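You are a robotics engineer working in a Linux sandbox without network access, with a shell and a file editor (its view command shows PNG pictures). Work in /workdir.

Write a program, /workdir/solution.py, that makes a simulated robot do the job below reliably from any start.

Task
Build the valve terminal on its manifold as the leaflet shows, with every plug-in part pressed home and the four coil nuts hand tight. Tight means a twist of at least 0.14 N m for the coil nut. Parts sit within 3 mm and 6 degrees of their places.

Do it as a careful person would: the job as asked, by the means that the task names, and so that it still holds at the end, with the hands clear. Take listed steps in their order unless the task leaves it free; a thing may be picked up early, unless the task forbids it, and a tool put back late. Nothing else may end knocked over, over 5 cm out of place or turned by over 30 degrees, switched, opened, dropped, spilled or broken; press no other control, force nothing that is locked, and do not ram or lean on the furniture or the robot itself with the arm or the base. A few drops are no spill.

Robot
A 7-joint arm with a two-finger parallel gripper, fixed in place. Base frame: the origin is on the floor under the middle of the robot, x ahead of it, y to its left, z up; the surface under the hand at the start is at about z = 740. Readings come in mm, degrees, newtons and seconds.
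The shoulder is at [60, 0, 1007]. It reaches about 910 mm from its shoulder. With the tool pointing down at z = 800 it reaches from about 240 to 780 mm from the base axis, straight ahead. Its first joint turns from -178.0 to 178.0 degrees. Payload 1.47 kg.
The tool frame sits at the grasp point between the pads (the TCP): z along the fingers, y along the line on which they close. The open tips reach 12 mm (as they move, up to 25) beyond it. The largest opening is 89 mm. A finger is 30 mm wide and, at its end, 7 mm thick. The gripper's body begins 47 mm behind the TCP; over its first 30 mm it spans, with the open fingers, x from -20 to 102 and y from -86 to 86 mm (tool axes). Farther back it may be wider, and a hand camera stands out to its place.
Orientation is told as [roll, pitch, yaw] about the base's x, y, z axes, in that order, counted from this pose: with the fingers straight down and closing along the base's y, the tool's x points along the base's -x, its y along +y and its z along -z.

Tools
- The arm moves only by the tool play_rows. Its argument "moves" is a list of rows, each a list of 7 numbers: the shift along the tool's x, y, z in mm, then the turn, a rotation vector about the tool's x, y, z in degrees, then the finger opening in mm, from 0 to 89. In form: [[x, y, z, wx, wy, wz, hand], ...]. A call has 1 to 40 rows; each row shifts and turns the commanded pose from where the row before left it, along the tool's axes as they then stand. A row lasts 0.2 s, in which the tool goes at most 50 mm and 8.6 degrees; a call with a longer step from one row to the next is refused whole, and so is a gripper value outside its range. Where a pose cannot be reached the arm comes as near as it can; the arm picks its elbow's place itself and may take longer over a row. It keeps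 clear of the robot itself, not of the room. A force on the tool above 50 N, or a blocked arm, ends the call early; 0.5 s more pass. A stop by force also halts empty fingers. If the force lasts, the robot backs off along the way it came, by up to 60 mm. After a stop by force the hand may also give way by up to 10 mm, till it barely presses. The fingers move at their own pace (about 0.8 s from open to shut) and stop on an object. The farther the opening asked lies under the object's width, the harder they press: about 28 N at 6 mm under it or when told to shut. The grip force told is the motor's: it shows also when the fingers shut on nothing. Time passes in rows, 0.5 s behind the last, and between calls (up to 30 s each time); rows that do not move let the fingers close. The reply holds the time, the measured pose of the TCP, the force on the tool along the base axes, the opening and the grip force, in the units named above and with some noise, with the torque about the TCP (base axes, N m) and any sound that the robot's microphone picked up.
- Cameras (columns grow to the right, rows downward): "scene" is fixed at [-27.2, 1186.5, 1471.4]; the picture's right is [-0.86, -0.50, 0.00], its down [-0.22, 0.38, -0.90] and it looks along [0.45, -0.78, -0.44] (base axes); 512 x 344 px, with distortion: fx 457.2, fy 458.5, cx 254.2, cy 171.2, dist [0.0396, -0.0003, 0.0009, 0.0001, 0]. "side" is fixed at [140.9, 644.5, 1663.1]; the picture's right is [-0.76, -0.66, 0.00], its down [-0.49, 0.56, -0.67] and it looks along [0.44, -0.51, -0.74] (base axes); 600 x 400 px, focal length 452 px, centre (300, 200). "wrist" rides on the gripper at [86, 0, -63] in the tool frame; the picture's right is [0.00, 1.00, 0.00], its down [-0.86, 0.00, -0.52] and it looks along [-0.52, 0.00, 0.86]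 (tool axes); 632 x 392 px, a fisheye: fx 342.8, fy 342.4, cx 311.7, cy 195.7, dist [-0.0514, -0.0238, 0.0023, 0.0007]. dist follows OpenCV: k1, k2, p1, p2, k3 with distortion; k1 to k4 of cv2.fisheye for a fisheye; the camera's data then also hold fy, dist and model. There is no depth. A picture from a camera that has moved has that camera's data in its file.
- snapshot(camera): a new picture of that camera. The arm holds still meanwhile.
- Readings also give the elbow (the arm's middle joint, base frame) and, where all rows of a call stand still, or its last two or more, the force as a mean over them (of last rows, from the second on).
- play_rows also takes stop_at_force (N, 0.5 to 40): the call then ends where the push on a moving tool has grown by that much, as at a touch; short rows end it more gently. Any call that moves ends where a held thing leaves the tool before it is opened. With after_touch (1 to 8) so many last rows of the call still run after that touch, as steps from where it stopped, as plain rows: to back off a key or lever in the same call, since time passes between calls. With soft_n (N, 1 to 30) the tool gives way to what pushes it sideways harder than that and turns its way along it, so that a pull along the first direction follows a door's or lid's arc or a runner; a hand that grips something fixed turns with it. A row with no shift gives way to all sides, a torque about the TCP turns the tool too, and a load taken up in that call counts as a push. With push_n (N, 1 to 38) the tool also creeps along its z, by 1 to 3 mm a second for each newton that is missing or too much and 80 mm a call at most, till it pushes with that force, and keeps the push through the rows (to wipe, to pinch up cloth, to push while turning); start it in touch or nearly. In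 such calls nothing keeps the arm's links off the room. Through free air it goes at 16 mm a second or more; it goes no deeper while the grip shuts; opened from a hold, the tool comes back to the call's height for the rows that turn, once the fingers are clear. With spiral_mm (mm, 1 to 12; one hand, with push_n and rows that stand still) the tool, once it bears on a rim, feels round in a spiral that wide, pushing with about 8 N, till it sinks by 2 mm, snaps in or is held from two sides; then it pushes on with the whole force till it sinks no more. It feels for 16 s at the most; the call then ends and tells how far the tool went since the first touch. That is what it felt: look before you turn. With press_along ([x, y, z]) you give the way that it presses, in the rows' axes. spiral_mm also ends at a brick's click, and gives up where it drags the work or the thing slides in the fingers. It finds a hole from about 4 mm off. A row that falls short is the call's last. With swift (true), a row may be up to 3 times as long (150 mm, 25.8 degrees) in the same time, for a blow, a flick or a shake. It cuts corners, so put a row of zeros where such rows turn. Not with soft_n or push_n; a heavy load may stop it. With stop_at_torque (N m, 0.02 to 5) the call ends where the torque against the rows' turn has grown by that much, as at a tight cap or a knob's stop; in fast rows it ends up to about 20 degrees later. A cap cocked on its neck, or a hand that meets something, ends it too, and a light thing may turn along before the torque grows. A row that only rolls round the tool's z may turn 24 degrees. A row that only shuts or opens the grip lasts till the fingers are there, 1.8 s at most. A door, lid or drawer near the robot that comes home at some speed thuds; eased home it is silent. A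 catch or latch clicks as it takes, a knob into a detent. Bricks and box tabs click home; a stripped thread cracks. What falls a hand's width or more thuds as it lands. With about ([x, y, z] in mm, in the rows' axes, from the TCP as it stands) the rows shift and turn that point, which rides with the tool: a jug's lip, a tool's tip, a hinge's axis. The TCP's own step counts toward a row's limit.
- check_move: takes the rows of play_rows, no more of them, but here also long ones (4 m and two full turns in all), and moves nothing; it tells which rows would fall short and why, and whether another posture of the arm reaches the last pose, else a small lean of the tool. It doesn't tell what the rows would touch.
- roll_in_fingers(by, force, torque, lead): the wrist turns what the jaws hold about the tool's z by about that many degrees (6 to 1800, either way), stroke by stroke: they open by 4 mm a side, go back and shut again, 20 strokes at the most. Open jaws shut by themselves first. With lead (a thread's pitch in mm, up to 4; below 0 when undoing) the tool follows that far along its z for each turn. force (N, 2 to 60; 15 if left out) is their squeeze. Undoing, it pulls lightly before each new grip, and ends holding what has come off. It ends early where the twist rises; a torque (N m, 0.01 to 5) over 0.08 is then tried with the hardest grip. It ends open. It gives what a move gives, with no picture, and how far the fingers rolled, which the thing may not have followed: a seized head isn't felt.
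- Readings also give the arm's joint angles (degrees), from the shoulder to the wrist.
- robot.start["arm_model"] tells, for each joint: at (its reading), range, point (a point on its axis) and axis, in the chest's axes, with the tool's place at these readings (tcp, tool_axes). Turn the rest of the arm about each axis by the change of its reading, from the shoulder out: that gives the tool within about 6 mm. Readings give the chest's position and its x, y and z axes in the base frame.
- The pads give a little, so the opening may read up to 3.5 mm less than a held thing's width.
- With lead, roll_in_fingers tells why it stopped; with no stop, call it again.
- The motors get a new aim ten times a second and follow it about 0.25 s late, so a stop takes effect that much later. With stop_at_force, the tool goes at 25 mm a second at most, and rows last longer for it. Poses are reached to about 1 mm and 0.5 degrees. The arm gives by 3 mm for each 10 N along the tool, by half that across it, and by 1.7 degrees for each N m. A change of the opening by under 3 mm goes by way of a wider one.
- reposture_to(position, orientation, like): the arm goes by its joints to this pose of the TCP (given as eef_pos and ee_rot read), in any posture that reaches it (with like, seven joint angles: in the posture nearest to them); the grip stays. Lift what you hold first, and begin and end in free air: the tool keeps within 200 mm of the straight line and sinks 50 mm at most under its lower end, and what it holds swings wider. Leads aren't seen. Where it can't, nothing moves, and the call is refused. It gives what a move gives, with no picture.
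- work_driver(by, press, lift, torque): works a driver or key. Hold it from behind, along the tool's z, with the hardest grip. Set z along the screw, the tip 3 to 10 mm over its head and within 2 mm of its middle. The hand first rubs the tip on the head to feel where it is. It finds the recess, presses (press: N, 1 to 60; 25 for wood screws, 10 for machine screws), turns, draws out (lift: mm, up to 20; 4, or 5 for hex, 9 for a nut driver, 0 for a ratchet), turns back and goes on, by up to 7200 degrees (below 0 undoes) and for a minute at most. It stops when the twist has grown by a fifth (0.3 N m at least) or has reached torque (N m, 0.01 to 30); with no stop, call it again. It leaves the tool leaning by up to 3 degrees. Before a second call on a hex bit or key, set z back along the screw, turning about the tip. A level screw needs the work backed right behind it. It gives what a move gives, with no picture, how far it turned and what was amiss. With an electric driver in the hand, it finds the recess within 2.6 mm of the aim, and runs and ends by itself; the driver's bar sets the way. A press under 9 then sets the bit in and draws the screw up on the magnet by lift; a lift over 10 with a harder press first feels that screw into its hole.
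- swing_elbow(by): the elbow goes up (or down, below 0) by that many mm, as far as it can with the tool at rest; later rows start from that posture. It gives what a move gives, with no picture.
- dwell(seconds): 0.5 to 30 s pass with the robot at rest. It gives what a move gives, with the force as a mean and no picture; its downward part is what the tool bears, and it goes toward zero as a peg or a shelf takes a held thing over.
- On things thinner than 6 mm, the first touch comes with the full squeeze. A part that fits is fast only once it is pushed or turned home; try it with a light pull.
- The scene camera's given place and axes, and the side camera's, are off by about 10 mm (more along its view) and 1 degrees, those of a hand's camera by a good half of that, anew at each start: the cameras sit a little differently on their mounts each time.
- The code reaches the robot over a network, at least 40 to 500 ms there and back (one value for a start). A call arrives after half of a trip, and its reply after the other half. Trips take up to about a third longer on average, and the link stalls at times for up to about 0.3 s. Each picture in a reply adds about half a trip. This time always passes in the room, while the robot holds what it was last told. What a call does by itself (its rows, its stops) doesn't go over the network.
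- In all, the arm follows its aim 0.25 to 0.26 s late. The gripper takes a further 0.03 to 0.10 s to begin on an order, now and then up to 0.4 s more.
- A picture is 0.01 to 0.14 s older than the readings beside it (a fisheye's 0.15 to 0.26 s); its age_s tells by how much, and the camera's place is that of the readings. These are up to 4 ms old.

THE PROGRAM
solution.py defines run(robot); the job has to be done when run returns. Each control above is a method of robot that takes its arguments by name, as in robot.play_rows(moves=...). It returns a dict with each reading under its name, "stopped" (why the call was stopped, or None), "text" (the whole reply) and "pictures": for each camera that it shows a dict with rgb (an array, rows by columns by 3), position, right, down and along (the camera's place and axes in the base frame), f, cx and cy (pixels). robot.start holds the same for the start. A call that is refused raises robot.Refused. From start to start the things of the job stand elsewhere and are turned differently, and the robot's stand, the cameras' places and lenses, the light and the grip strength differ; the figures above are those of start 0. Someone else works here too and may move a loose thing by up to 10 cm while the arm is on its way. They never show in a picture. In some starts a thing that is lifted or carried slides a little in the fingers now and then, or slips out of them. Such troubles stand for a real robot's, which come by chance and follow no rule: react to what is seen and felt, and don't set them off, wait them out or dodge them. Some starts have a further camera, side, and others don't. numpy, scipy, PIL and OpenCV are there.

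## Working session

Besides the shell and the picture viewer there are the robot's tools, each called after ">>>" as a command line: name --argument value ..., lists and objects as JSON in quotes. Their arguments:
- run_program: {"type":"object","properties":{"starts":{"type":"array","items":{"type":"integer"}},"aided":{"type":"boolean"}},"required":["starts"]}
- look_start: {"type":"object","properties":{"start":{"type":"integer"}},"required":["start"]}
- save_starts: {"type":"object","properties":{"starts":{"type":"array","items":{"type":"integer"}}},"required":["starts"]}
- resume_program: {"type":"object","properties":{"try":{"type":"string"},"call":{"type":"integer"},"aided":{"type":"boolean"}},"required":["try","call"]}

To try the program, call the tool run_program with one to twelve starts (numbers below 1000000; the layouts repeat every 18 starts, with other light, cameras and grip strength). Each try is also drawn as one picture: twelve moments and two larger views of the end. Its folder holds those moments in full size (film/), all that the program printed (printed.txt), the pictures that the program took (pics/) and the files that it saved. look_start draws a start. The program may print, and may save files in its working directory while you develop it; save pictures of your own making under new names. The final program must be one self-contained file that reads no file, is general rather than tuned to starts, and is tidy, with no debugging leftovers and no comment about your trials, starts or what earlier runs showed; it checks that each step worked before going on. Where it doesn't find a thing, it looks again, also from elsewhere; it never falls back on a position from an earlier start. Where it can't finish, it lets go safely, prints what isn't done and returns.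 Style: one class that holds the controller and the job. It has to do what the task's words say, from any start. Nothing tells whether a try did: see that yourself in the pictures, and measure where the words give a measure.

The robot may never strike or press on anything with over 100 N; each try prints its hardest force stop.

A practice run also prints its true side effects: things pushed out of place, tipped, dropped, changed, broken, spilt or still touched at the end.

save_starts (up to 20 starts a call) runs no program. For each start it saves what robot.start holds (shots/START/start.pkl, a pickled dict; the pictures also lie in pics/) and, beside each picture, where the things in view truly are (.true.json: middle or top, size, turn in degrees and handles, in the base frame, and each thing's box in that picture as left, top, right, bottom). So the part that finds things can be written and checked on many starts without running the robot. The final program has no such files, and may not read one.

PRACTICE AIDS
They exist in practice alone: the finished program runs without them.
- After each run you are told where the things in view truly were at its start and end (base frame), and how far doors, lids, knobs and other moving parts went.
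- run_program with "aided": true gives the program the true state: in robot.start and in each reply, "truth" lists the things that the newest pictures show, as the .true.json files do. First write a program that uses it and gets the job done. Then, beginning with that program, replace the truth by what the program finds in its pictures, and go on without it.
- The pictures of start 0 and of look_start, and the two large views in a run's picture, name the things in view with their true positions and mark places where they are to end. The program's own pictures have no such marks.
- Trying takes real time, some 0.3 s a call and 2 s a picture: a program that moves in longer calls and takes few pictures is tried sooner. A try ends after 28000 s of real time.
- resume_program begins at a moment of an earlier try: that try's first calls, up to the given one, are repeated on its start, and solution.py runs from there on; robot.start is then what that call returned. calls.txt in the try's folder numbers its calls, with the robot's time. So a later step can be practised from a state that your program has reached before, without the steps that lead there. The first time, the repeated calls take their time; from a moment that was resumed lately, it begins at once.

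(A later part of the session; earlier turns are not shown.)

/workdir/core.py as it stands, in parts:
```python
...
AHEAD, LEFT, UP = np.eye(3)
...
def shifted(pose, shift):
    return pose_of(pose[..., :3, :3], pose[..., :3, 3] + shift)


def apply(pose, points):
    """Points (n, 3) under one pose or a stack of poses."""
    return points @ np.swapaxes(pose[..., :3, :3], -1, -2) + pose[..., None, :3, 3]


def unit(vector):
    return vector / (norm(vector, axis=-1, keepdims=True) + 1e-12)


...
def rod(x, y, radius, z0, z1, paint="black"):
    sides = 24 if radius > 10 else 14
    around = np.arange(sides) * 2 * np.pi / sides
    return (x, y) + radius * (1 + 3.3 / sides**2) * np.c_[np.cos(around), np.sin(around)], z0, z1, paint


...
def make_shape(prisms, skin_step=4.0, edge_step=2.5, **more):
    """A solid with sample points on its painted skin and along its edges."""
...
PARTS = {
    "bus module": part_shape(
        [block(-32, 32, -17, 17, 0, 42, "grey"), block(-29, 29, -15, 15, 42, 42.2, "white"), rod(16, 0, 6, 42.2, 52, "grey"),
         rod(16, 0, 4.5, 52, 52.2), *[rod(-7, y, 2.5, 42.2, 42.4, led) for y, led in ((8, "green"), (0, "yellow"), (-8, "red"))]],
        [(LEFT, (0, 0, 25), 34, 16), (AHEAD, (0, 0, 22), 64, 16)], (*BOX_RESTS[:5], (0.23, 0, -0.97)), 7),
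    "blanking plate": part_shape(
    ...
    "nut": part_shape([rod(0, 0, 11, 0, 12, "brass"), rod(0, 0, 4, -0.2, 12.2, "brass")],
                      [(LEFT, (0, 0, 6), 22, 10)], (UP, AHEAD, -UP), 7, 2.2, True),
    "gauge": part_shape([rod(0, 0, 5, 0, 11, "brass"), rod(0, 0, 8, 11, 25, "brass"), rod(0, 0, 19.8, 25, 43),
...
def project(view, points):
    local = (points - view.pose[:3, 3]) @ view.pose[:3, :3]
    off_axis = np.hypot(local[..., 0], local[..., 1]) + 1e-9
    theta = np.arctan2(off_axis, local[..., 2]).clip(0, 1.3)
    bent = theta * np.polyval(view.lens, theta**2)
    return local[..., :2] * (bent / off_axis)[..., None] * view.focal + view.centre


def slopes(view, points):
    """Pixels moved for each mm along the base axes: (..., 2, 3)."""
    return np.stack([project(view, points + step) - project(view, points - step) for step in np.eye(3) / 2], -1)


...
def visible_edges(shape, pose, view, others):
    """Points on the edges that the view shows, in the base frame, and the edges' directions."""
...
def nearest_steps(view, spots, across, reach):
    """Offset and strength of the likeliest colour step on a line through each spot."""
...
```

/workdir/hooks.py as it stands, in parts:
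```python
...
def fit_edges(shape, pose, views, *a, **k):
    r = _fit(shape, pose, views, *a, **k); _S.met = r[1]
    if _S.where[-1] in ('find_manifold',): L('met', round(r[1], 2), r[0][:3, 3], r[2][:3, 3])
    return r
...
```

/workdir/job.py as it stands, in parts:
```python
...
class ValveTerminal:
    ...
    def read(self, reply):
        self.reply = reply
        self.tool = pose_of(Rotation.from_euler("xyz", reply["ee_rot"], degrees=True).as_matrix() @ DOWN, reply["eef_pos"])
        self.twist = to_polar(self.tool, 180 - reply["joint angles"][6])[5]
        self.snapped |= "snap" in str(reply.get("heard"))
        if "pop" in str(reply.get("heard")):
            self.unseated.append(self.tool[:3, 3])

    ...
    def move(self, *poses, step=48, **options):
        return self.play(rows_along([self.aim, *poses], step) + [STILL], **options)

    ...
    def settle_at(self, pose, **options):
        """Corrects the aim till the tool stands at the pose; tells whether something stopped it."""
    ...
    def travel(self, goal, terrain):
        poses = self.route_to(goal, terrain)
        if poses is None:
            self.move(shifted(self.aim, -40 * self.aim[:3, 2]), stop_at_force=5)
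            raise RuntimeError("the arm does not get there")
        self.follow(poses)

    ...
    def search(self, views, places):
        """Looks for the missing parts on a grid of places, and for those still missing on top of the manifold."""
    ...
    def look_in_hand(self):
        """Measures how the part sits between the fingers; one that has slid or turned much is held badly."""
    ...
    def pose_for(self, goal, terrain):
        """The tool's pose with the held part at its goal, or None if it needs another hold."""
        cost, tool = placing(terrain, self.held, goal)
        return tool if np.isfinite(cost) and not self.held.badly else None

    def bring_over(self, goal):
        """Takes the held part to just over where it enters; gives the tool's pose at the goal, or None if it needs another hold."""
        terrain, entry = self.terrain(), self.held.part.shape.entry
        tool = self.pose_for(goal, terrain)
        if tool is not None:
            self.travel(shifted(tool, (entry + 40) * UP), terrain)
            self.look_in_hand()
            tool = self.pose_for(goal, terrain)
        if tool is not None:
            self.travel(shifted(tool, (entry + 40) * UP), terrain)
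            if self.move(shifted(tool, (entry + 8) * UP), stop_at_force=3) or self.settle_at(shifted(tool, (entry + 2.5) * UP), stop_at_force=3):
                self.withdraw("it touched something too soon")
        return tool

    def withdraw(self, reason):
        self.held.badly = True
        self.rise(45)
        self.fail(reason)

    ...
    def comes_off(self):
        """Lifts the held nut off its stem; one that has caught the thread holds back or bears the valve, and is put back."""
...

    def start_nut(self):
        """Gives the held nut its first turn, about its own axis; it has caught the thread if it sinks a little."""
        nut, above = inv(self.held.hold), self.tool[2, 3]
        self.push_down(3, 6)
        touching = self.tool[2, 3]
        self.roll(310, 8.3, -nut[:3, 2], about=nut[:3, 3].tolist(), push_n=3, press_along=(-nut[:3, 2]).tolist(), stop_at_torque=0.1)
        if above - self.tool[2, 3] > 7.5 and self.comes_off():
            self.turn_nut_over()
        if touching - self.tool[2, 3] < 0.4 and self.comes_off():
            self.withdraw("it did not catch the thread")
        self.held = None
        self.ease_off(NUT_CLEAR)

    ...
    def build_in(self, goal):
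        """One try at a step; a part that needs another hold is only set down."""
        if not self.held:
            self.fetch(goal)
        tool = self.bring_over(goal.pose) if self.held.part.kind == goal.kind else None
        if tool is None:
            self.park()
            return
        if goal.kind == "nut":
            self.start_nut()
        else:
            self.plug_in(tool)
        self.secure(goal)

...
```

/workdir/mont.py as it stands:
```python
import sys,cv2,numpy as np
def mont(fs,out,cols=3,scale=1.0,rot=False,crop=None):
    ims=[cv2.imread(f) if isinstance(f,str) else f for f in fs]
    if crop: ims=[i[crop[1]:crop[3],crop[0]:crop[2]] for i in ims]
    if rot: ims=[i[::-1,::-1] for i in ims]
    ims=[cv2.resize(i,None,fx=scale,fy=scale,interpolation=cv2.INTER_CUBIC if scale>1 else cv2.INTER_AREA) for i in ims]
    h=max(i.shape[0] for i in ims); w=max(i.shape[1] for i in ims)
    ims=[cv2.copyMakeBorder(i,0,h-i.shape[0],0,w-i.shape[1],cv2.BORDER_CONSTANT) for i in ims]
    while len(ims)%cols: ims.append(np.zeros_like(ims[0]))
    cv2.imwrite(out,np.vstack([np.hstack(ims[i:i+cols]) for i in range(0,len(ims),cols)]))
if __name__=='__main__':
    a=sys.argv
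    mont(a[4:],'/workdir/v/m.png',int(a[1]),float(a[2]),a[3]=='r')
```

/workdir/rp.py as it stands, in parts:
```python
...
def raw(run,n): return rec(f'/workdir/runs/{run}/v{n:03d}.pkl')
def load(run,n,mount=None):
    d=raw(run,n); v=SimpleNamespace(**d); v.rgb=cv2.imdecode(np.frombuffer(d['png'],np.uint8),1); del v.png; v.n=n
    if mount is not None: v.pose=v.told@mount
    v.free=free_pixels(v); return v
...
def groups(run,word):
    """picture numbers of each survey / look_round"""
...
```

```bash
cd /workdir; cp job.py job_v3.py; python3 - <<'E'
s=open('job.py').read()
old=s[s.index("    def bring_over(self, goal):"):s.index("    def withdraw(self, reason):")]
new='''    def bring_over(self, goal):
        """Takes the held part to just over where it enters; gives the tool's pose at the goal, or None if it needs another hold."""
        terrain, entry, is_nut = self.terrain(), self.held.part.shape.entry, self.held.part.kind == "nut"
        tool = self.pose_for(goal, terrain)
        if tool is not None:
            self.travel(shifted(tool, (entry + 40) * UP), terrain)
            self.look_in_hand()
            tool = self.pose_for(goal, terrain)
        if tool is not None:
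            self.travel(shifted(tool, (entry + 40) * UP), terrain)
            touched = self.move(shifted(tool, (entry + 8) * UP), stop_at_force=3) or self.settle_at(shifted(tool, (entry + 2.5) * UP), stop_at_force=3)
            if touched and (not is_nut or self.comes_off()):
                self.withdraw("it touched something too soon")
        return tool

'''
s=s.replace(old,new)
s=s.replace('''    def start_nut(self):
        """Gives the held nut its first turn, about its own axis; it has caught the thread if it sinks a little."""
        nut, above = inv(self.held.hold), self.tool[2, 3]
''','''    def start_nut(self, tool):
        """Gives the held nut its first turn, about its own axis; it has caught the thread if it sinks a little."""
        nut = inv(self.held.hold)
''')
s=s.replace("if above - self.tool[2, 3] > 7.5 and self.comes_off():","if self.tool[2, 3] - tool[2, 3] < 2 and self.comes_off():")
s=s.replace("self.start_nut()","self.start_nut(tool)")
open('job.py','w').write(s)
c=open('core.py').read()
c=c.replace("(UP, AHEAD, -UP), 7, 2.2, True),","(UP, AHEAD, -UP), 11.5, 2.2, True),")
open('core.py','w').write(c)
E
grep -n "11.5, 2.2" core.py
cd runs; for s in 7 13 16 9 2; do n=$(grep -n "!! pick.*did not close" 016_start$s/log.txt | head -1 | cut -d: -f1); echo "== $s"; sed -n "1,${n}p" 016_start$s/log.txt | tac | awk '/> pick/{print; exit} {print}' | tac | grep -vE "picture|> " | cut -c1-200 | awk 'NR<=8 || /</'; done
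```

```text
220:                      [(LEFT, (0, 0, 6), 22, 10)], (UP, AHEAD, -UP), 11.5, 2.2, True),
== 7
 268    458    < reachable_grasp coil [-121. -398.   13.] cost 0.6 lean 0 tilt 0 twist 162 w 24/42 hold [ 0.   0.  38.9] cpu 0.1
 269    464    . {'moves': 15} [408.9, -309.3, 851.2] [0.1, 0.1, 120.3] F [-0.19, -0.36, 0.14] J 1 12 -44 10 Tz 0.02 w 49.7 0.0  
 270    464    < confirm True met 0.94 rate 44 moved [-0.3 -0.3 -0. ] ERR [-0.6  0.   0.7] yaw 0.1 tilt 0/0 cpu 0.1
 271    466    . {'moves': 2} [409.9, -309.9, 851.2] [0.1, 0.1, 120.3] F [0.1, 0.4, 0.7] J 1 12 -44 10 Tz 0.01 w 41.6 0.0  
 272    467    . {'moves': 2} [410.5, -309.3, 848.6] [0.1, 0.0, 119.8] F [0.4, -0.6, 0.3] J 1 12 -43 10 Tz 0.03 w 41.6 0.0  
 273    468    . {'moves': 2} [410.6, -310.7, 849.8] [-0.4, 0.0, 120.3] F [-0.1, 0.2, -0.6] J 1 12 -43 9 Tz 0.02 w 41.6 0.1  
 274    470    . {'moves': 2} [410.7, -310.7, 849.8] [0.1, 0.1, 119.8] F [0.2, 0.3, 0.4] J 1 12 -43 10 Tz -0.03 w 41.6 0.0  
 275    471    . {'moves': 2} [409.1, -309.5, 848.8] [0.2, -0.3, 120.1] F [-1.2, 0.2, 0.1] J 1 12 -43 10 Tz -0.02 w 41.6 0.2  
 293    504    < look_round 11 missing {}  cpu 1.5
== 13
 230    398    < reachable_grasp coil [ -18. -444.   17.] cost 0.6 lean 0 tilt 0 twist 155 w 24/42 hold [ 0.   0.  38.9] cpu 0.1
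 231    406    . {'moves': 28} [514.2, -356.7, 853.4] [0.3, 0.0, 117.1] F [0.2, -0.22, 0.02] J -14 30 -28 14 Tz -0.02 w 49.6 0.0  
 232    406    < confirm True met 0.78 rate 44 moved [-0.3  0.2 -0. ] ERR [-0.6 -0.1  0.5] yaw -0.3 tilt 0/0 cpu 0.1
 233    408    . {'moves': 2} [513.6, -355.6, 853.5] [0.3, 0.1, 116.6] F [-0.4, -0.1, -0.3] J -14 30 -28 15 Tz -0.03 w 41.7 0.0  
 234    412    . {'moves': 4, 'stop_at_force': 6} [513.0, -355.7, 783.6] [-0.2, -0.1, 116.6] F [-1.0, -0.3, -0.7] J -16 36 -25 12 Tz -0.02 w 41.7 0.1  
 235    414    . {'moves': 2} [513.2, -355.8, 783.9] [-0.2, -0.1, 116.6] F [0.25, -0.02, -0.15] J -16 36 -25 12 Tz -0.02 w 0.0 20.3  
 236    415    . {'moves': 2} [513.2, -355.8, 783.9] [-0.2, -0.1, 116.6] F [-0.15, 0.14, 0.17] J -16 36 -25 12 Tz -0.03 w 41.3 0.0  
 237    417    . {'moves': 3} [512.7, -356.9, 863.4] [-0.2, 0.0, 116.6] F [-0.2, -0.2, -0.1] J -15 29 -28 15 Tz 0.02 w 41.3 0.1  
 251    441    < look_round 11 missing {}  cpu 1.8
== 16
 327    495    < reachable_grasp coil [ 246. -263.   13.] cost 1.6 lean 15 tilt 15 twist 29 w 24/42 hold [ 6.   0.  36.6] cpu 0.1
 328    502    . {'moves': 30} [761.5, -184.2, 842.8] [0.2, -14.6, 14.9] F [0.23, -0.12, 0.24] J 1 54 -31 130 Tz -0.01 w 49.5 0.1  
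 329    502    < confirm True met 0.83 rate 46 moved [-0.2  0.1 -0. ] ERR [-0.4  0.3  0.5] yaw -0.4 tilt 0/0 cpu 0.1
 330    503    . {'moves': 2} [778.3, -179.7, 842.4] [0.2, -14.5, 14.8] F [0.5, -0.7, -0.5] J 0 58 -30 133 Tz -0.02 w 41.7 0.1  
 331    504    . {'moves': 2} [778.5, -178.0, 845.3] [-0.2, -15.2, 14.4] F [-0.5, 0.9, -0.2] J 0 57 -30 133 Tz -0.02 w 41.7 0.0  
 332    505    . {'moves': 2} [777.9, -179.6, 845.1] [0.3, -15.1, 14.3] F [1.2, 0.5, 0.7] J 0 58 -30 133 Tz -0.01 w 41.7 0.0  
 333    509    . {'moves': 4, 'stop_at_force': 6} [777.8, -179.2, 775.1] [0.0, -15.1, 14.7] F [0.7, 0.4, -0.2] J -1 63 -28 130 Tz 0.01 w 41.7 0.0  
 334    510    . {'moves': 2} [777.7, -179.2, 775.4] [0.1, -15.1, 14.7] F [0.05, 0.25, -0.03] J -1 63 -28 130 Tz 0.0 w 0.0 18.8  
 350    531    < look_round 8 missing {}  cpu 1.2
== 9
  99    167    < reachable_grasp blanking plate [ 86. 110.  10.] cost 0.8 lean 0 tilt 0 twist 142 w 64/82 hold [ 0.   0.  24.9] cpu 0.1
 100    172    . {'moves': 9} [621.1, 194.9, 834.7] [0.0, 0.1, 160.9] F [0.2, 0.25, 0.07] J 52 39 -40 20 Tz 0.02 w 82.0 0.1  
 101    172    < confirm True met 0.99 rate 55 moved [ 0.   0.1 -0. ] ERR [-0.5 -0.1  0.3] yaw -0.2 tilt 0/0 cpu 0.1
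 102    174    . {'moves': 2} [622.6, 195.4, 833.8] [0.0, 0.1, 161.0] F [0.6, 0.0, 0.0] J 51 40 -40 20 Tz 0.0 w 82.0 0.1  
 103    175    . {'moves': 2} [619.1, 193.9, 834.7] [0.0, 0.1, 161.0] F [-0.5, 0.2, 0.2] J 52 39 -41 20 Tz 0.02 w 82.0 0.0  
 104    176    . {'moves': 2} [620.7, 194.2, 834.5] [-0.1, -0.4, 160.5] F [-0.7, -0.2, -0.6] J 51 39 -40 21 Tz -0.01 w 82.0 0.0  
 105    180    . {'moves': 4, 'stop_at_force': 6} [622.5, 193.4, 765.3] [0.1, 0.0, 160.9] F [-0.1, 0.1, -0.3] J 48 46 -36 18 Tz 0.02 w 82.0 0.1  
 106    182    . {'moves': 2} [622.4, 193.3, 765.5] [0.1, 0.0, 160.9] F [0.05, -0.01, -0.08] J 48 45 -36 18 Tz 0.02 w 0.1 19.0  
 122    210    < look_round 16 missing {}  cpu 1.2
== 2
 366    741    < reachable_grasp coil [ 248. -347.   13.] cost 4.7 lean 23 tilt 22 twist 179 w 37/55 hold [ 4.5  7.9 32. ] cpu 0.1
 367    747    . {'moves': 15} [751.0, -299.7, 837.6] [-0.2, 22.6, 155.6] F [0.11, -0.4, 0.0] J -19 50 -6 -3 Tz -0.01 w 54.7 0.1  
 368    747    < confirm True met 0.74 rate 52 moved [ 0.7  0.3 -0. ] ERR [ 0.3 -0.3  0.6] yaw -0.2 tilt 0/0 cpu 0.1
 369    750    . {'moves': 2} [777.0, -310.3, 837.5] [-0.2, 22.5, 155.0] F [0.2, 0.1, 0.7] J -20 58 -6 -1 Tz -0.01 w 54.7 0.1  
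 370    751    . {'moves': 2} [776.6, -309.0, 838.1] [-0.2, 22.6, 154.6] F [-0.6, 1.1, -0.3] J -20 57 -6 -1 Tz -0.02 w 54.7 0.1  
 371    755    . {'moves': 3, 'stop_at_force': 6} [774.4, -310.3, 774.0] [0.2, 22.3, 154.8] F [0.4, 1.1, -0.1] J -20 63 -6 -1 Tz 0.05 w 54.7 0.0  
 372    757    . {'moves': 2} [774.4, -310.4, 774.3] [0.2, 22.3, 154.8] F [-0.09, 0.02, -0.07] J -20 63 -6 -1 Tz 0.0 w 0.0 22.5  
 373    759    . {'moves': 2} [774.4, -310.4, 774.3] [0.2, 22.3, 154.8] F [0.15, 0.0, 0.15] J -20 63 -6 -1 Tz 0.02 w 55.3 0.0  
 388    788    < look_round 8 missing {}  cpu 1.3
```

```bash
cd /workdir; cat rp.py | head -40; python3 - <<'E'
import pickle,glob,numpy as np
for s,call,name in ((7,270,'solenoid coil'),(13,232,'solenoid coil'),(16,329,'solenoid coil'),(9,101,'blanking plate'),(2,368,'solenoid coil')):
    fs=sorted(glob.glob(f'runs/016_start{s}/v*.pkl'))
    print('==',s)
    for f in fs:
        d=pickle.load(open(f,'rb'))
        if call-1<=d['state']['calls']<call+24:
            print(d['state']['calls'],d['where'][-2:],[(np.round(t['centre'][:2]).astype(int).tolist(),round(t['yaw'])) for t in d['truth'] if t['name']==name])
E
```

```text
"""replay helpers for dev runs"""
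import od
from od import *
exec(open('/workdir/job.py').read(),od.__dict__)
ValveTerminal=od.ValveTerminal
T=make_thing
def raw(run,n): return rec(f'/workdir/runs/{run}/v{n:03d}.pkl')
def load(run,n,mount=None):
    d=raw(run,n); v=SimpleNamespace(**d); v.rgb=cv2.imdecode(np.frombuffer(d['png'],np.uint8),1); del v.png; v.n=n
    if mount is not None: v.pose=v.told@mount
    v.free=free_pixels(v); return v
def goals(j,done): j.goals=[SimpleNamespace(kind=k,shape=PARTS[k],place=p,pose=j.manifold@pose_of(place=p),done=d) for (k,p),d in zip(STEPS,done)]
def job(run,n):
    s=raw(run,n)['state']; j=ValveTerminal.__new__(ValveTerminal); mk=lambda l:[T(PARTS[k],p,k) for k,p in l]
    j.manifold,j.mount,j.balance,j.opening=s['manifold'],s['mount'],s['balance'],s['opening']; j.surveys=s.get('surveys',1); j.unfound=s.get('unfound',Counter()); goals(j,s.get('done') or [any(k==b and norm((j.manifold@pose_of(place=pl)-p)[:3,3])<1 for b,p in s['built']) for k,pl in STEPS])
    j.furnishings=[T(sh,p) for (sh,_),p in zip(FURNISHINGS,s['furn'])]; j.loose=mk(s['loose']); h=s['held']
    j.held=h and SimpleNamespace(part=T(PARTS[h[0]],None,h[0]),hold=h[1],width=h[2],most_lean=h[3]); return j
def groups(run,word):
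    """picture numbers of each survey / look_round"""
    out=[];cur=None
    for l in open(f'/workdir/runs/{run}/log.txt'):
        w=l.split()
        if len(w)<4: continue
        if w[2]=='>' and w[3]==word: cur=[]; out.append(cur)
        elif w[2]=='<' and w[3]==word: cur=None
        elif w[2]=='picture' and cur is not None: cur.append(int(w[3]))
    return [g for g in out if g]
def show(v,path=None):
    return v.rgb[...,::-1]
== 7
270 ['pick', 'confirm'] [([729, -196], -166), ([413, -314], -150), ([498, -226], -130), ([663, -126], 45)]
284 ['pick', 'look_round'] [([729, -196], -166), ([352, -299], -156), ([498, -226], -130), ([663, -126], 45)]
287 ['pick', 'look_round'] [([729, -196], -166), ([352, -299], -156), ([498, -226], -130), ([663, -126], 45)]
290 ['pick', 'look_round'] [([729, -196], -166), ([352, -299], -156), ([498, -226], -130), ([663, -126], 45)]
293 ['pick', 'look_round'] [([729, -196], -166), ([352, -299], -156), ([498, -226], -130), ([663, -126], 45)]
== 13
232 ['pick', 'confirm'] [([502, -297], -38), ([521, -433], 141), ([635, 45], -165), ([516, -360], -153)]
242 ['pick', 'look_round'] [([502, -297], -38), ([521, -433], 141), ([635, 45], -165), ([572, -324], -146)]
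245 ['pick', 'look_round'] [([502, -297], -38), ([521, -433], 141), ([635, 45], -165), ([572, -324], -146)]
248 ['pick', 'look_round'] [([502, -297], -38), ([521, -433], 141), ([635, 45], -165), ([572, -324], -146)]
251 ['pick', 'look_round'] [([502, -297], -38), ([521, -433], 141), ([635, 45], -165), ([572, -324], -146)]
254 ['pick', 'confirm'] [([502, -297], -38), ([521, -433], 141), ([635, 45], -165), ([572, -324], -146)]
== 16
329 ['pick', 'confirm'] [([780, -179], 105), ([554, 38], -90), ([553, 129], -90), ([553, 176], -90)]
341 ['pick', 'look_round'] [([755, -242], 108), ([554, 38], -90), ([553, 129], -90), ([553, 176], -90)]
344 ['pick', 'look_round'] [([755, -242], 108), ([554, 38], -90), ([553, 129], -90), ([553, 176], -90)]
347 ['pick', 'look_round'] [([755, -242], 108), ([554, 38], -90), ([553, 129], -90), ([553, 176], -90)]
350 ['pick', 'look_round'] [([755, -242], 108), ([554, 38], -90), ([553, 129], -90), ([553, 176], -90)]
== 9
101 ['pick', 'confirm'] [([621, 194], 161)]
113 ['pick', 'look_round'] [([634, 134], 160)]
116 ['pick', 'look_round'] [([634, 134], 160)]
119 ['pick', 'look_round'] [([634, 134], 160)]
122 ['pick', 'look_round'] [([634, 134], 160)]
== 2
368 ['pick', 'confirm'] [([553, -12], -90), ([554, 126], -89), ([554, 80], -90), ([783, -312], -25)]
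379 ['pick', 'look_round'] [([553, -12], -90), ([554, 126], -89), ([554, 80], -90), ([737, -399], -18)]
382 ['pick', 'look_round'] [([553, -12], -90), ([554, 126], -89), ([554, 80], -90), ([737, -399], -18)]
385 ['pick', 'look_round'] [([553, -12], -90), ([554, 126], -89), ([554, 80], -90), ([737, -399], -18)]
388 ['pick', 'look_round'] [([553, -12], -90), ([554, 126], -89), ([554, 80], -90), ([737, -399], -18)]
391 ['pick', 'confirm'] [([553, -12], -90), ([554, 126], -89), ([554, 80], -90), ([737, -399], -18)]
```

```bash
cd /workdir/runs; n=$(grep -n "!! plug_in" 016_start8/log.txt | head -1 | cut -d: -f1); sed -n "$((n-22)),$((n))p" 016_start8/log.txt | cut -c1-250; echo; n=$(grep -n "!! bring_over" 016_start3/log.txt | head -1 | cut -d: -f1); sed -n "$((n-24)),$((n))p" 016_start3/log.txt | cut -c1-250;  sed -n "$((n)),\$p" 016_start3/log.txt | grep -E "< (confirm|look_in_hand|inspect|survey|look_round|reachable|tighten|comes_off)|!! build_in|====|> (park|drag|recover|go_home|review)" | cut -c1-200 | head -16; ls 016_start3 | grep -v pkl; ls 016_start3/film
```

```text
 724   1224    . {'moves': 2} [822.9, -177.6, 844.9] [-0.2, -37.5, 43.4] F [-0.3, -1.0, 0.0] J -18 67 -10 96 Tz 0.02 w 25.8 0.1  
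 725   1225    . {'moves': 2} [822.9, -177.6, 846.4] [0.2, -37.6, 42.8] F [-0.5, 0.0, -0.5] J -18 67 -10 96 Tz 0.01 w 25.8 0.1  
 726   1226    . {'moves': 2} [821.6, -178.5, 845.7] [0.2, -37.6, 42.8] F [-0.5, -1.6, 0.6] J -18 67 -9 96 Tz 0.01 w 25.8 0.1  
 727   1227    . {'moves': 2} [822.6, -177.6, 845.7] [0.2, -37.6, 43.3] F [-0.6, 0.0, 0.6] J -18 68 -9 96 Tz 0.0 w 25.8 0.0  
 728   1230    . {'moves': 3, 'stop_at_force': 6} [822.5, -176.3, 787.7] [-0.3, -37.5, 43.1] F [-0.3, 0.6, 0.9] J -18 72 -8 93 Tz -0.01 w 25.8 0.0  
 729   1232    . {'moves': 2} [822.5, -176.3, 787.7] [-0.3, -37.4, 43.1] F [0.03, 0.13, 0.05] J -18 72 -8 93 Tz 0.02 w 15.9 28.1  
 730   1233    . {'moves': 4} [822.6, -177.0, 800.9] [-0.3, -37.4, 43.1] F [-0.1, -0.5, -0.3] J -18 70 -8 93 Tz 0.0 w 15.9 28.2  
 730   1233   > bring_over 
 732   1238    . {'moves': 20} [506.4, -69.2, 860.3] [-0.2, -37.3, 75.1] F [0.21, -0.38, -0.54] J -13 11 -12 50 Tz -0.01 w 15.9 27.8  
 732   1238    > look_in_hand 
 733   1238     picture 75
 733   1238    < look_in_hand badly False met 0.59 moved [-2.5 -0.   3.4] pitch -5.2 new ERR [ 0.9  3.8 -0.4] yaw 0.0 tilt 5/1 old ERR [-0.2 -0.1  0.7] yaw 0.0 tilt 0/1 cpu 0.1
 735   1240    . {'moves': 7} [506.9, -70.1, 863.8] [-0.3, -31.8, 75.1] F [0.1, -0.03, -0.5] J -11 9 -11 55 Tz 0.04 w 15.9 27.7  
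 736   1242    . {'moves': 2, 'stop_at_force': 3} [505.7, -70.8, 831.5] [-0.3, -31.8, 75.1] F [0.2, -0.2, -0.6] J -11 12 -10 51 Tz 0.01 w 15.9 28.0  
 737   1243    . {'moves': 2, 'stop_at_force': 3} [508.3, -68.6, 826.6] [0.1, -32.1, 74.9] F [0.3, 0.0, -0.4] J -11 14 -10 51 Tz 0.04 w 15.9 28.1  
 738   1244    . {'moves': 2, 'stop_at_force': 3} [506.4, -68.3, 827.7] [-0.2, -32.5, 75.0] F [0.8, 0.6, 0.6] J -12 13 -10 50 Tz -0.01 w 15.9 28.4  
 739   1246    . {'moves': 2, 'stop_at_force': 3} [507.3, -67.7, 826.7] [0.1, -32.1, 74.9] F [-0.3, 1.4, 0.3] J -11 14 -10 51 Tz 0.05 w 15.9 27.4  
 740   1246    . {'moves': 2, 'stop_at_force': 3} [507.8, -70.1, 826.6] [0.2, -32.1, 74.8] F [-0.4, -0.6, 0.0] J -11 14 -10 51 Tz 0.01 w 15.9 27.6  
 740   1246   > plug_in home z 812.6 off [ 0.6 -1.1 14. ]
 741   1258    . {'moves': 12, 'push_n': 13, 'spiral_mm': 4} [508.9, -78.5, 822.0] [-0.5, -32.7, 77.1] F [-1.12, 0.59, 7.48] J -13 16 -11 48 Tz -0.04 w 15.7 27.4  {'the tool went since the first touch': [1.1, -8.3, -0.9]}
 742   1261    . {'moves': 8, 'push_n': 13, 'soft_n': 2} [509.2, -78.6, 821.6] [-0.3, -33.3, 77.1] F [-0.62, -0.46, 12.09] J -13 16 -10 48 Tz -0.01 w 15.7 28.5  
 743   1262    . {'moves': 2} [509.3, -78.7, 858.9] [0.5, -33.2, 76.6] F [-0.6, -0.2, -0.5] J -13 12 -11 53 Tz -0.01 w 15.7 28.3  
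 743   1262    !! plug_in RuntimeError('it did not go in')

 735   1306   < plug_in True cpu 0.0
 735   1306   > inspect silencer [ -22. -135.   46.]
 736   1308    . {'moves': 2} [512.5, -150.5, 867.7] [0.2, 1.9, -120.0] F [-0.03, -0.16, 0.1] J -28 8 9 -79 Tz -0.01 w 23.7 0.1  
 737   1309    . {'moves': 2} [512.5, -150.5, 867.8] [0.2, 1.9, -120.0] F [0.15, 0.22, 0.14] J -28 8 9 -79 Tz 0.02 w 88.4 0.0  
 739   1312    . {'moves': 8} [517.8, -154.9, 864.1] [-4.4, 0.4, -113.1] F [0.36, 0.08, 0.0] J -28 13 10 -84 Tz -0.04 w 88.4 0.0  
 740   1312    picture 78
 740   1312   < inspect -1.5 [72.  27.6 93.1 -1.5 -0.6] ERR [ 0.  -0.2  0.5] yaw 0.0 tilt 0/0 cpu 0.2
 740   1312  > build_in gauge ========
 740   1312   > plan_grasps 
 740   1312   < plan_grasps 150 cpu 0.2
 740   1312   > pick 
 740   1312    > reachable_grasp 
 741   1312    < reachable_grasp gauge [-164. -349.   22.] cost 0.1 lean 0 tilt 0 twist 181 w 40/58 hold [ 0.   0.  48.8] cpu 0.1
 742   1318    . {'moves': 22} [369.8, -364.6, 859.2] [-0.1, -0.1, 131.6] F [-0.13, -0.28, 0.03] J -36 10 -14 -4 Tz 0.04 w 58.2 0.1  
 742   1318    > confirm gauge [-164. -349.   22.]
 743   1318     picture 79
 743   1318    < confirm True met 0.75 rate 44 moved [-0.  -0.3 -0. ]  cpu 0.1
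 744   1320    . {'moves': 2} [369.8, -364.5, 859.2] [-0.1, -0.1, 131.6] F [0.7, -0.5, 0.2] J -36 10 -14 -4 Tz -0.01 w 58.2 0.0  
 745   1321    . {'moves': 2} [370.5, -365.0, 859.1] [-0.1, -0.1, 131.1] F [-0.3, 0.5, -0.6] J -36 10 -14 -3 Tz 0.01 w 58.2 0.1  
 746   1324    . {'moves': 4, 'stop_at_force': 6} [368.1, -366.3, 790.1] [-0.1, 0.2, 131.6] F [0.3, 0.0, 0.2] J -37 18 -13 -7 Tz 0.0 w 58.2 0.1  
 747   1326    . {'moves': 2} [368.2, -366.3, 790.4] [-0.1, 0.3, 131.6] F [0.08, 0.19, 0.39] J -37 18 -13 -7 Tz 0.03 w 40.1 28.0  
 748   1327    . {'moves': 4} [369.2, -366.6, 804.9] [-0.1, 0.3, 131.6] F [0.3, 0.1, -2.0] J -37 16 -13 -6 Tz 0.0 w 40.1 27.8  
 748   1327   > bring_over 
 750   1330    . {'moves': 14} [453.4, -294.8, 880.7] [-0.1, 0.2, 120.4] F [2.5, 2.9, -0.2] J -27 10 -10 21 Tz -0.02 w 0.1 22.9 STOP stopped in row 8: the held thing left the tool; the commanded pose is now the measured one {'stopped in row 8': 'the 
 750   1330    !! bring_over RuntimeError('it slipped out of the fingers')
 750   1330   !! build_in RuntimeError('it slipped out of the fingers')
 750   1330  > recover 
 750   1330   > review 
 764   1353   < look_round 1 missing {}  cpu 1.4
 764   1353  > build_in gauge ========
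 765   1353    < reachable_grasp gauge [-226. -399.   22.] cost 10.8 lean 127 tilt 52 twist 260 w 40/58 hold [-13.4   0.   12.4] cpu 0.1
 767   1361    < confirm True met 0.77 rate 43 moved [-0.2  0.3 -0. ]  cpu 0.1
 773   1371   > park 
 777   1377    < look_in_hand badly False met 0.81 moved [-0.4 -0.1 -0.1] pitch -0.1 new  old  cpu 0.1
 784   1389  > build_in gauge ========
 785   1389    < reachable_grasp gauge [-200. -400.   20.] cost 3.2 lean 30 tilt 60 twist 176 w 40/58 hold [-14.1   0.   46.4] cpu 0.1
 787   1394    < confirm True met 0.75 rate 37 moved [ 2.1  2.7 -0. ]  cpu 0.1
 796   1412    < look_in_hand badly False met 0.53 moved [0.9 0.  1.5] pitch 5.7 new  old  cpu 0.1
 801   1419   !! build_in RuntimeError('it touched something too soon')
 801   1419  > build_in gauge ========
 801   1419   > park 
calls.txt
film
film.png
log.txt
pics
printed.txt
solution.py
00_0s.png
01_45s.png
02_107s.png
03_150s.png
04_248s.png
05_345s.png
06_546s.png
07_748s.png
08_931s.png
09_1089s.png
10_1342s.png
11_1555s.png
```

```bash
cd /workdir; cat > t33.py <<'E'
import re,glob,sys,numpy as np
rows=[]
for f in sorted(glob.glob(f'runs/{sys.argv[1]}*/log.txt')):
    kind=None;pic=0
    for l in open(f):
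        m=re.search(r'< reachable_grasp (.*?) \[.*lean (\d+) .* w (\d+)/',l)
        if m: kind,lean,w=m.groups()
        m=re.search(r'picture (\d+)',l)
        if m: pic=int(m.group(1))
        m=re.search(r'< look_in_hand badly (\w+) met ([\d.]+) moved (\[.*?\]) pitch ([-\d.]+) new (?:ERR (\[.*?\]) yaw ([-\d.]+) tilt (\d+)/(\d+))? old (?:ERR (\[.*?\]))?',l)
        if m:
            v=lambda s:np.array(s[1:-1].split(),float) if s else np.zeros(3)
            b,met,mv,p,e,yaw,t1,t2,eo=m.groups()
            rows.append((f.split('/')[1],pic,kind,lean,w,b,float(met),v(mv),float(p),v(e),t1,t2,v(eo)))
print(len(rows))
for r in rows:
    if np.linalg.norm(r[9])>1.9 or (r[10] and abs(int(r[10])-int(r[11]))>2) or (r[2]=='gauge' and (abs(r[8])>2 or np.linalg.norm(r[7])>1.5)) or r[6]<0.4: print(*r)
E
python3 t33.py 016 | cut -c1-200
```

```text
228
016_start13 29 blanking plate 30 22 False 0.82 [-0.1  0.  -0.1] -2.4 [ 0.2 -0.4 -0.1] 3 0 [ 0.1 -0.3 -0.1]
016_start13 69 nut 0 22 False 0.71 [-2.   0.   1.1] -2.8 [ 1.5 -0.  -1.2] 2 0 [-0.5  0.4 -0. ]
016_start13 75 silencer 0 16 False 0.72 [-0.8  0.   0.2] -3.2 [ 0.3 -0.3  0.2] 3 0 [ 0.5 -1.1  0.4]
016_start13 78 silencer 0 16 False 0.79 [-2.  0.  2.] -2.7 [-0.7 -1.2 -2.3] 3 0 [ 0.3  0.5 -0.3]
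016_start14 26 bus module 0 34 False 0.65 [-1.   0.   4.4] 2.9 [-1.3  0.5 -0. ] 3 0 [-0.3  0.5  4.4]
016_start14 35 blue valve 0 22 False 0.5 [-1.3  0.   2. ] 7.1 [ 2.1 -0.5  2.9] 7 2 [ 0.8 -0.5  4.9]
016_start14 36 blue valve 0 22 True 0.48 [-0.3  0.   0.1] -0.4 [ 0.7 -1.   2.4] 1 5 [ 0.5 -0.8  2.4]
016_start15 59 nut 0 22 True 0.74 [-0.2 -0.  -0.1] -0.6 [-0.2 -0.3  0.2] 1 4 [-0.2 -0.5  0.1]
016_start16 74 nut 0 22 True 0.89 [-0.1  0.   1.9] -0.0 [-0.6 -0.2 -0.7] 0 3 [-0.5 -0.2  1.2]
016_start2 79 silencer 0 16 False 0.64 [-0.2  0.  -0.2] -5.4 [-0.1  0.6  0.2] 6 0 [-0.1  0.8  0. ]
016_start2 82 silencer 0 16 False 0.79 [-0.   0.   0.1] -3.7 [-0.1  0.7 -0.1] 4 0 [-0.1  0.8 -0.1]
016_start2 85 gauge 8 40 False 0.62 [-0.5  0.   5.1] -0.1 [0. 0. 0.] None None [0. 0. 0.]
016_start3 55 coil 30 24 False 0.74 [-0.1  0.  -0.1] 2.3 [1.3 1.4 0.5] 2 0 [1.3 1.4 0.5]
016_start3 77 silencer 0 16 False 0.7 [-1.  -0.   0.1] -3.0 [-0.5 -1.  -0.5] 3 0 [ 0.  -0.2 -0.4]
016_start3 87 gauge 30 40 False 0.53 [0.9 0.  1.5] 5.7 [0. 0. 0.] None None [0. 0. 0.]
016_start3 88 gauge 30 40 True 0.52 [ 1.  -0.1  2.3] -6.1 [0. 0. 0.] None None [0. 0. 0.]
016_start4 76 nut 0 22 False 0.89 [-2.  -0.   1.1] -0.1 [ 1.1 -1.  -1.4] 0 2 [-0.4  0.4 -0.3]
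016_start4 89 nut 38 22 False 0.98 [-2.6 -0.   1.8] -5.4 [ 0.9  0.9 -2.4] 5 1 [0.4 0.1 0.7]
016_start4 94 silencer 0 16 False 0.92 [-1.1 -0.   1.8] -2.5 [-0.2  0.7 -2.2] 3 1 [ 0.1 -0.4 -0.4]
016_start6 84 silencer 0 16 False 0.71 [ 0.  -0.  -0.9] -3.4 [-0.3 -0.9  0.9] 3 0 [-0.3 -0.9  0. ]
016_start6 87 silencer 0 16 False 0.79 [-0.1  0.  -0.1] -3.2 [ 0.1 -0.3 -0.2] 3 0 [ 0.2 -0.2 -0.4]
016_start7 35 green valve 23 22 False 0.52 [-1.1  0.1 -0.4] -0.2 [ 1.1 -0.6 -1.8] 0 1 [ 0.1  0.1 -1.8]
016_start7 85 silencer 23 16 False 0.88 [-2.8 -0.   4.3] -0.2 [-1.2 -0.2 -4.9] 0 1 [-0.4  0.3  0.1]
016_start8 72 silencer 0 16 False 0.72 [-0.2  0.  -0. ] -4.1 [-0.3  1.1  0.3] 4 0 [-0.3  1.3  0.3]
016_start8 75 silencer 38 16 False 0.59 [-2.5 -0.   3.4] -5.2 [ 0.9  3.8 -0.4] 5 1 [-0.2 -0.1  0.7]
016_start8 76 silencer 38 16 True 0.5 [-0.2  0.1 -2.2] -2.9 [ 0.  -0.6 -1.8] 88 92 [-0.2 -2.5 -2.8]
016_start8 91 silencer 30 16 False 0.53 [-2.2  0.   4.6] -4.0 [ 0.4  3.4 -1.8] 4 1 [-0.7 -0.6  1.1]
016_start9 66 coil 38 24 False 0.53 [-1.3  0.   0.2] -5.7 [ 0.4  0.7 -0.5] 6 0 [-0.  -0.1  0.5]
016_start9 83 silencer 0 16 False 0.8 [-0.1 -0.  -0.1] -5.1 [0.4 0.4 0.1] 5 0 [ 0.4  0.5 -0. ]
```

View /workdir/runs/016_start3/film.png

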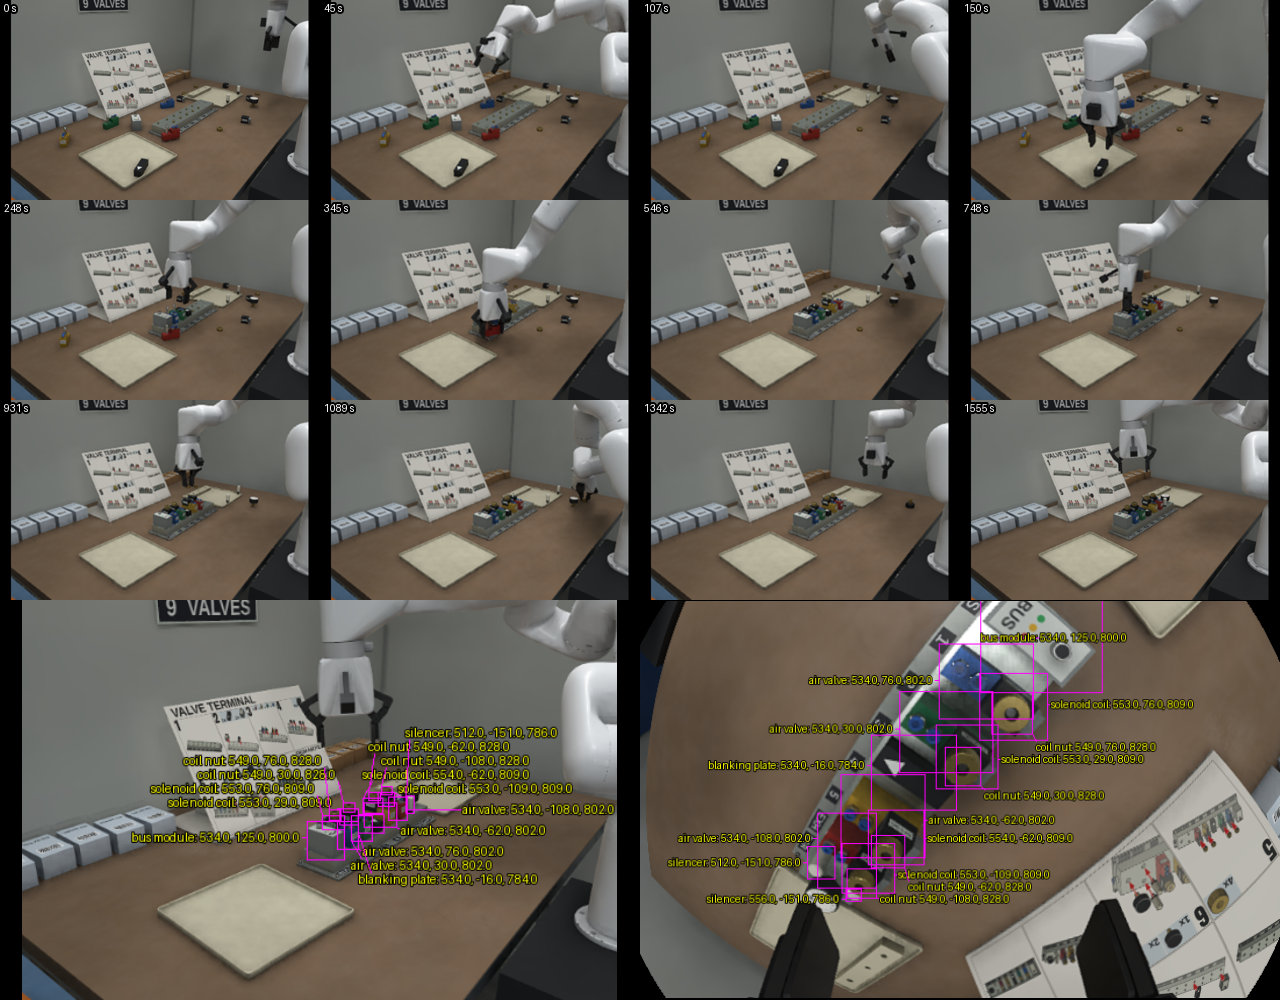

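```bash
cd /workdir; cat od.py; cat > t34.py <<'E'
from rp import *
import sys
tiles=[]
for a in sys.argv[1:]:
    run,n=a.split(':'); n=int(n); v=load('016_start'+run if '_' not in run else run,n); h=v.state['held']; shape=PARTS[h[0]]
    pose=v.tool@inv(h[1]); c=project(v,apply(pose,shape.middle))[0]; K=3; R=60
    x0,y0=int(c[0]-R),int(min(c[1]-R,392-2*R)); im=cv2.resize(v.rgb[y0:y0+2*R,x0:x0+2*R],None,fx=K,fy=K,interpolation=cv2.INTER_CUBIC)
    im=np.uint8(255*(im/255)**0.6)
    at,_=visible_edges(shape,pose,v,())
    for p in (project(v,at)-(x0,y0)+0.5)*K: cv2.circle(im,(int(p[0]),int(p[1])),1,(0,255,0),-1)
    tiles.append(im)
while len(tiles)%4: tiles.append(0*tiles[0])
cv2.imwrite('v/m.png',np.vstack([np.hstack(tiles[i:i+4]) for i in range(0,len(tiles),4)])[...,::-1])
E
python3 t34.py 13:75 13:78 2:79 9:83 8:75 8:91 7:85 3:87 13:69 4:76 4:89 14:35
```

```text
"""offline data helpers"""
import pickle,glob,time,os
exec(''.join(open('/workdir/'+f+'.py').read() for f in ('core','find','plan')))
from mont import mont
np.set_printoptions(suppress=True,precision=2,linewidth=220)
def rec(f): return pickle.load(open(f,'rb'))
def toolpose(o): return pose_of(Rotation.from_euler('xyz',o['ee_rot'],degrees=True).as_matrix()@DOWN,o['eef_pos'])
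def offs(fs): return np.median([np.array(r['pic']['position'])-(toolpose(r['o'])@CAMERA)[:3,3] for r in map(rec,fs)],0)
def ld(f,mount):
    r=rec(f); v=make_view(r['pic'],toolpose(r['o']),r['o']['width'],mount); v.truth=r['snap'].get('truth'); v.name=f; return v
SURV=['s%d%d'%(a,b) for a in(0,1) for b in range(7)]; CAL=['c%d'%k for k in range(6)]
def layout(i,names=SURV):
    man,mount=pickle.load(open('cal2.pkl','rb'))[i]
    return man,[ld(f'data/{i}/{n}.pkl',mount) for n in names]
def truthlist(tr):
    out=[];k=0
    for t in tr:
        n={'solenoid coil':'coil','coil nut':'nut'}.get(t['name'],t['name'])
        if n=='air valve': n=('blue','green','yellow','red')[k%4]+' valve'; k+=1
        if n not in PARTS: continue
        s=PARTS[n]; R=turn((t['yaw']+90)*UP); c=np.array(t['centre'],float)
        out.append(SimpleNamespace(kind=n,shape=s,pose=pose_of(R,np.r_[(c-R@s.middle)[:2],t['foot_top_z'][0]]),tilt=t['tilt'],centre=c,yaw=t['yaw']+90))
    return out
def fulltruth(vs): return truthlist(max((v.truth for v in vs),key=len))
def overlay(v,things,sc=1,im=None,col=(0,0,255)):
    im=cv2.resize(v.rgb[...,::-1],None,fx=sc,fy=sc,interpolation=cv2.INTER_CUBIC) if im is None else im
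    for t in things:
        at,_=visible_edges(t.shape,t.pose,v,())
        for q in project(v,at): cv2.circle(im,tuple(((q+.5)*sc).astype(int).tolist()),1 if sc>1 else 0,col,-1)
    return im
def crop(v,t,size=200,margin=1.4):
    c=apply(t.pose,t.shape.middle)[0]; px=t.shape.radius*margin*343/norm(c-v.pose[:3,3]); sc=size/2/px; q=project(v,c)
    M=np.array([[sc,0,size/2-sc*q[0]],[0,sc,size/2-sc*q[1]]]); im=cv2.warpAffine(v.rgb[...,::-1],M,(size,size),flags=cv2.INTER_CUBIC)
    at,_=visible_edges(t.shape,t.pose,v,())
    for u in project(v,at): cv2.circle(im,tuple((M@[*u,1]).round().astype(int).tolist()),0,(0,0,255) if 'red' not in getattr(t,'kind','') else (0,255,255),-1)
    return im
```

View /workdir/v/m.png

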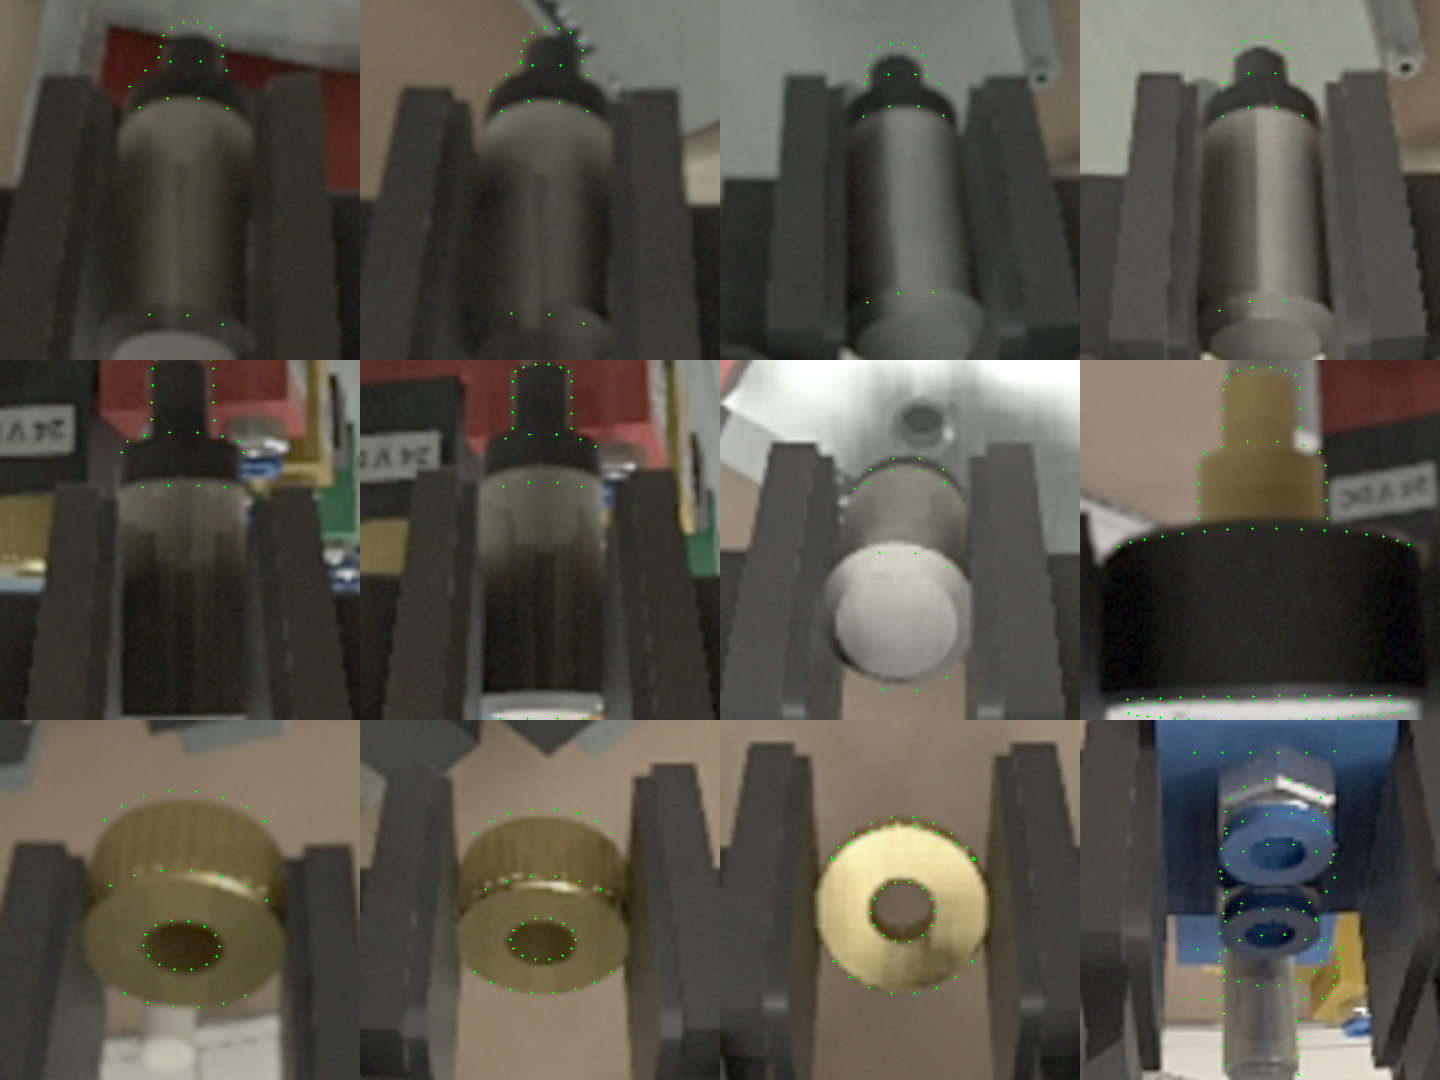

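```bash
cd /workdir; export OMP_NUM_THREADS=1; cat > t35.py <<'E'
from rp import *
import sys,re
def inhand(kinds,pat='016*'):
    out=[]
    for f in sorted(glob.glob(f'runs/{pat}/log.txt')):
        run=f.split('/')[1]; pic=0
        for l in open(f):
            m=re.search(r'picture (\d+)',l)
            if m: pic=int(m.group(1))
            if '< look_in_hand' in l:
                d=raw(run,pic)
                if kinds is None or d['state']['held'][0] in kinds:
                    m=re.search(r'old ERR (\[.*?\]) yaw [-\d.]+ tilt (\d+)/(\d+)',l)
                    out.append((run,pic,(np.array(m.group(1)[1:-1].split(),float),int(m.group(2)),int(m.group(3))) if m else None))
    return out
if __name__=='__main__':
    L=[(r,n) for r,n,e in inhand(['silencer']) if norm(e[0])<1.5 and abs(e[1]-e[2])<2]
    vs=[load(r,n) for r,n in L]; print(len(vs))
    def shape(p): return make_shape([rod(0,0,p[0],p[1],p[2]),rod(0,0,p[3],p[2],p[4]),rod(0,0,p[5],p[4],p[6],'white'),rod(0,0,p[7],p[6],p[8],'white')],6,1.5)
    def score(p):
        s=shape(p); tot=[]
        for v in vs:
            pose=v.tool@inv(v.state['held'][1]); c=v.tool[:3,1]; l=unit(np.cross(UP,c)); ax=np.c_[l,c,np.cross(l,c)]
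            pose,met,_=fit_edges(s,pose,[v],(0.15,0.1,0.15,0.05,0.1,0.05),(3,2),axes=ax)
            at,run=visible_edges(s,pose,v,()); sl=slopes(v,at); ac=unit(np.einsum('nij,nj->ni',sl,run)[:,::-1]*(1,-1))
            o,st=nearest_steps(v,project(v,at),ac,3); tot.append(np.mean(np.exp(-o**2/2)*(st/0.08).clip(0,1)))
        return np.mean(tot)
    p=np.array([3.6,0.5,11.5,7.7,18,7.9,45,6,47.5]); best=score(p); print(best)
    for step in (0.8,0.4,0.2):
        for i in range(len(p)):
            for sg in (1,-1):
                while True:
                    q=p.copy(); q[i]+=sg*step; sc=score(q)
                    if sc>best+1e-4 and q[8]>q[6]+0.5: p,best=q,sc
                    else: break
        print(p,best)
E
time python3 t35.py
```

```text
18
0.4689151226742895
[ 3.6  1.3 12.3  7.7 17.2  7.1 44.2  6.  48.3] 0.6067291615472795
[ 3.6  1.7 12.3  7.3 17.2  7.1 44.6  6.  48.3] 0.642619054891354
[ 3.6  1.7 12.1  7.3 17.2  7.1 44.6  6.  48.3] 0.6473717928410235
real	0m4.912s
user	0m4.775s
sys	0m0.112s
```

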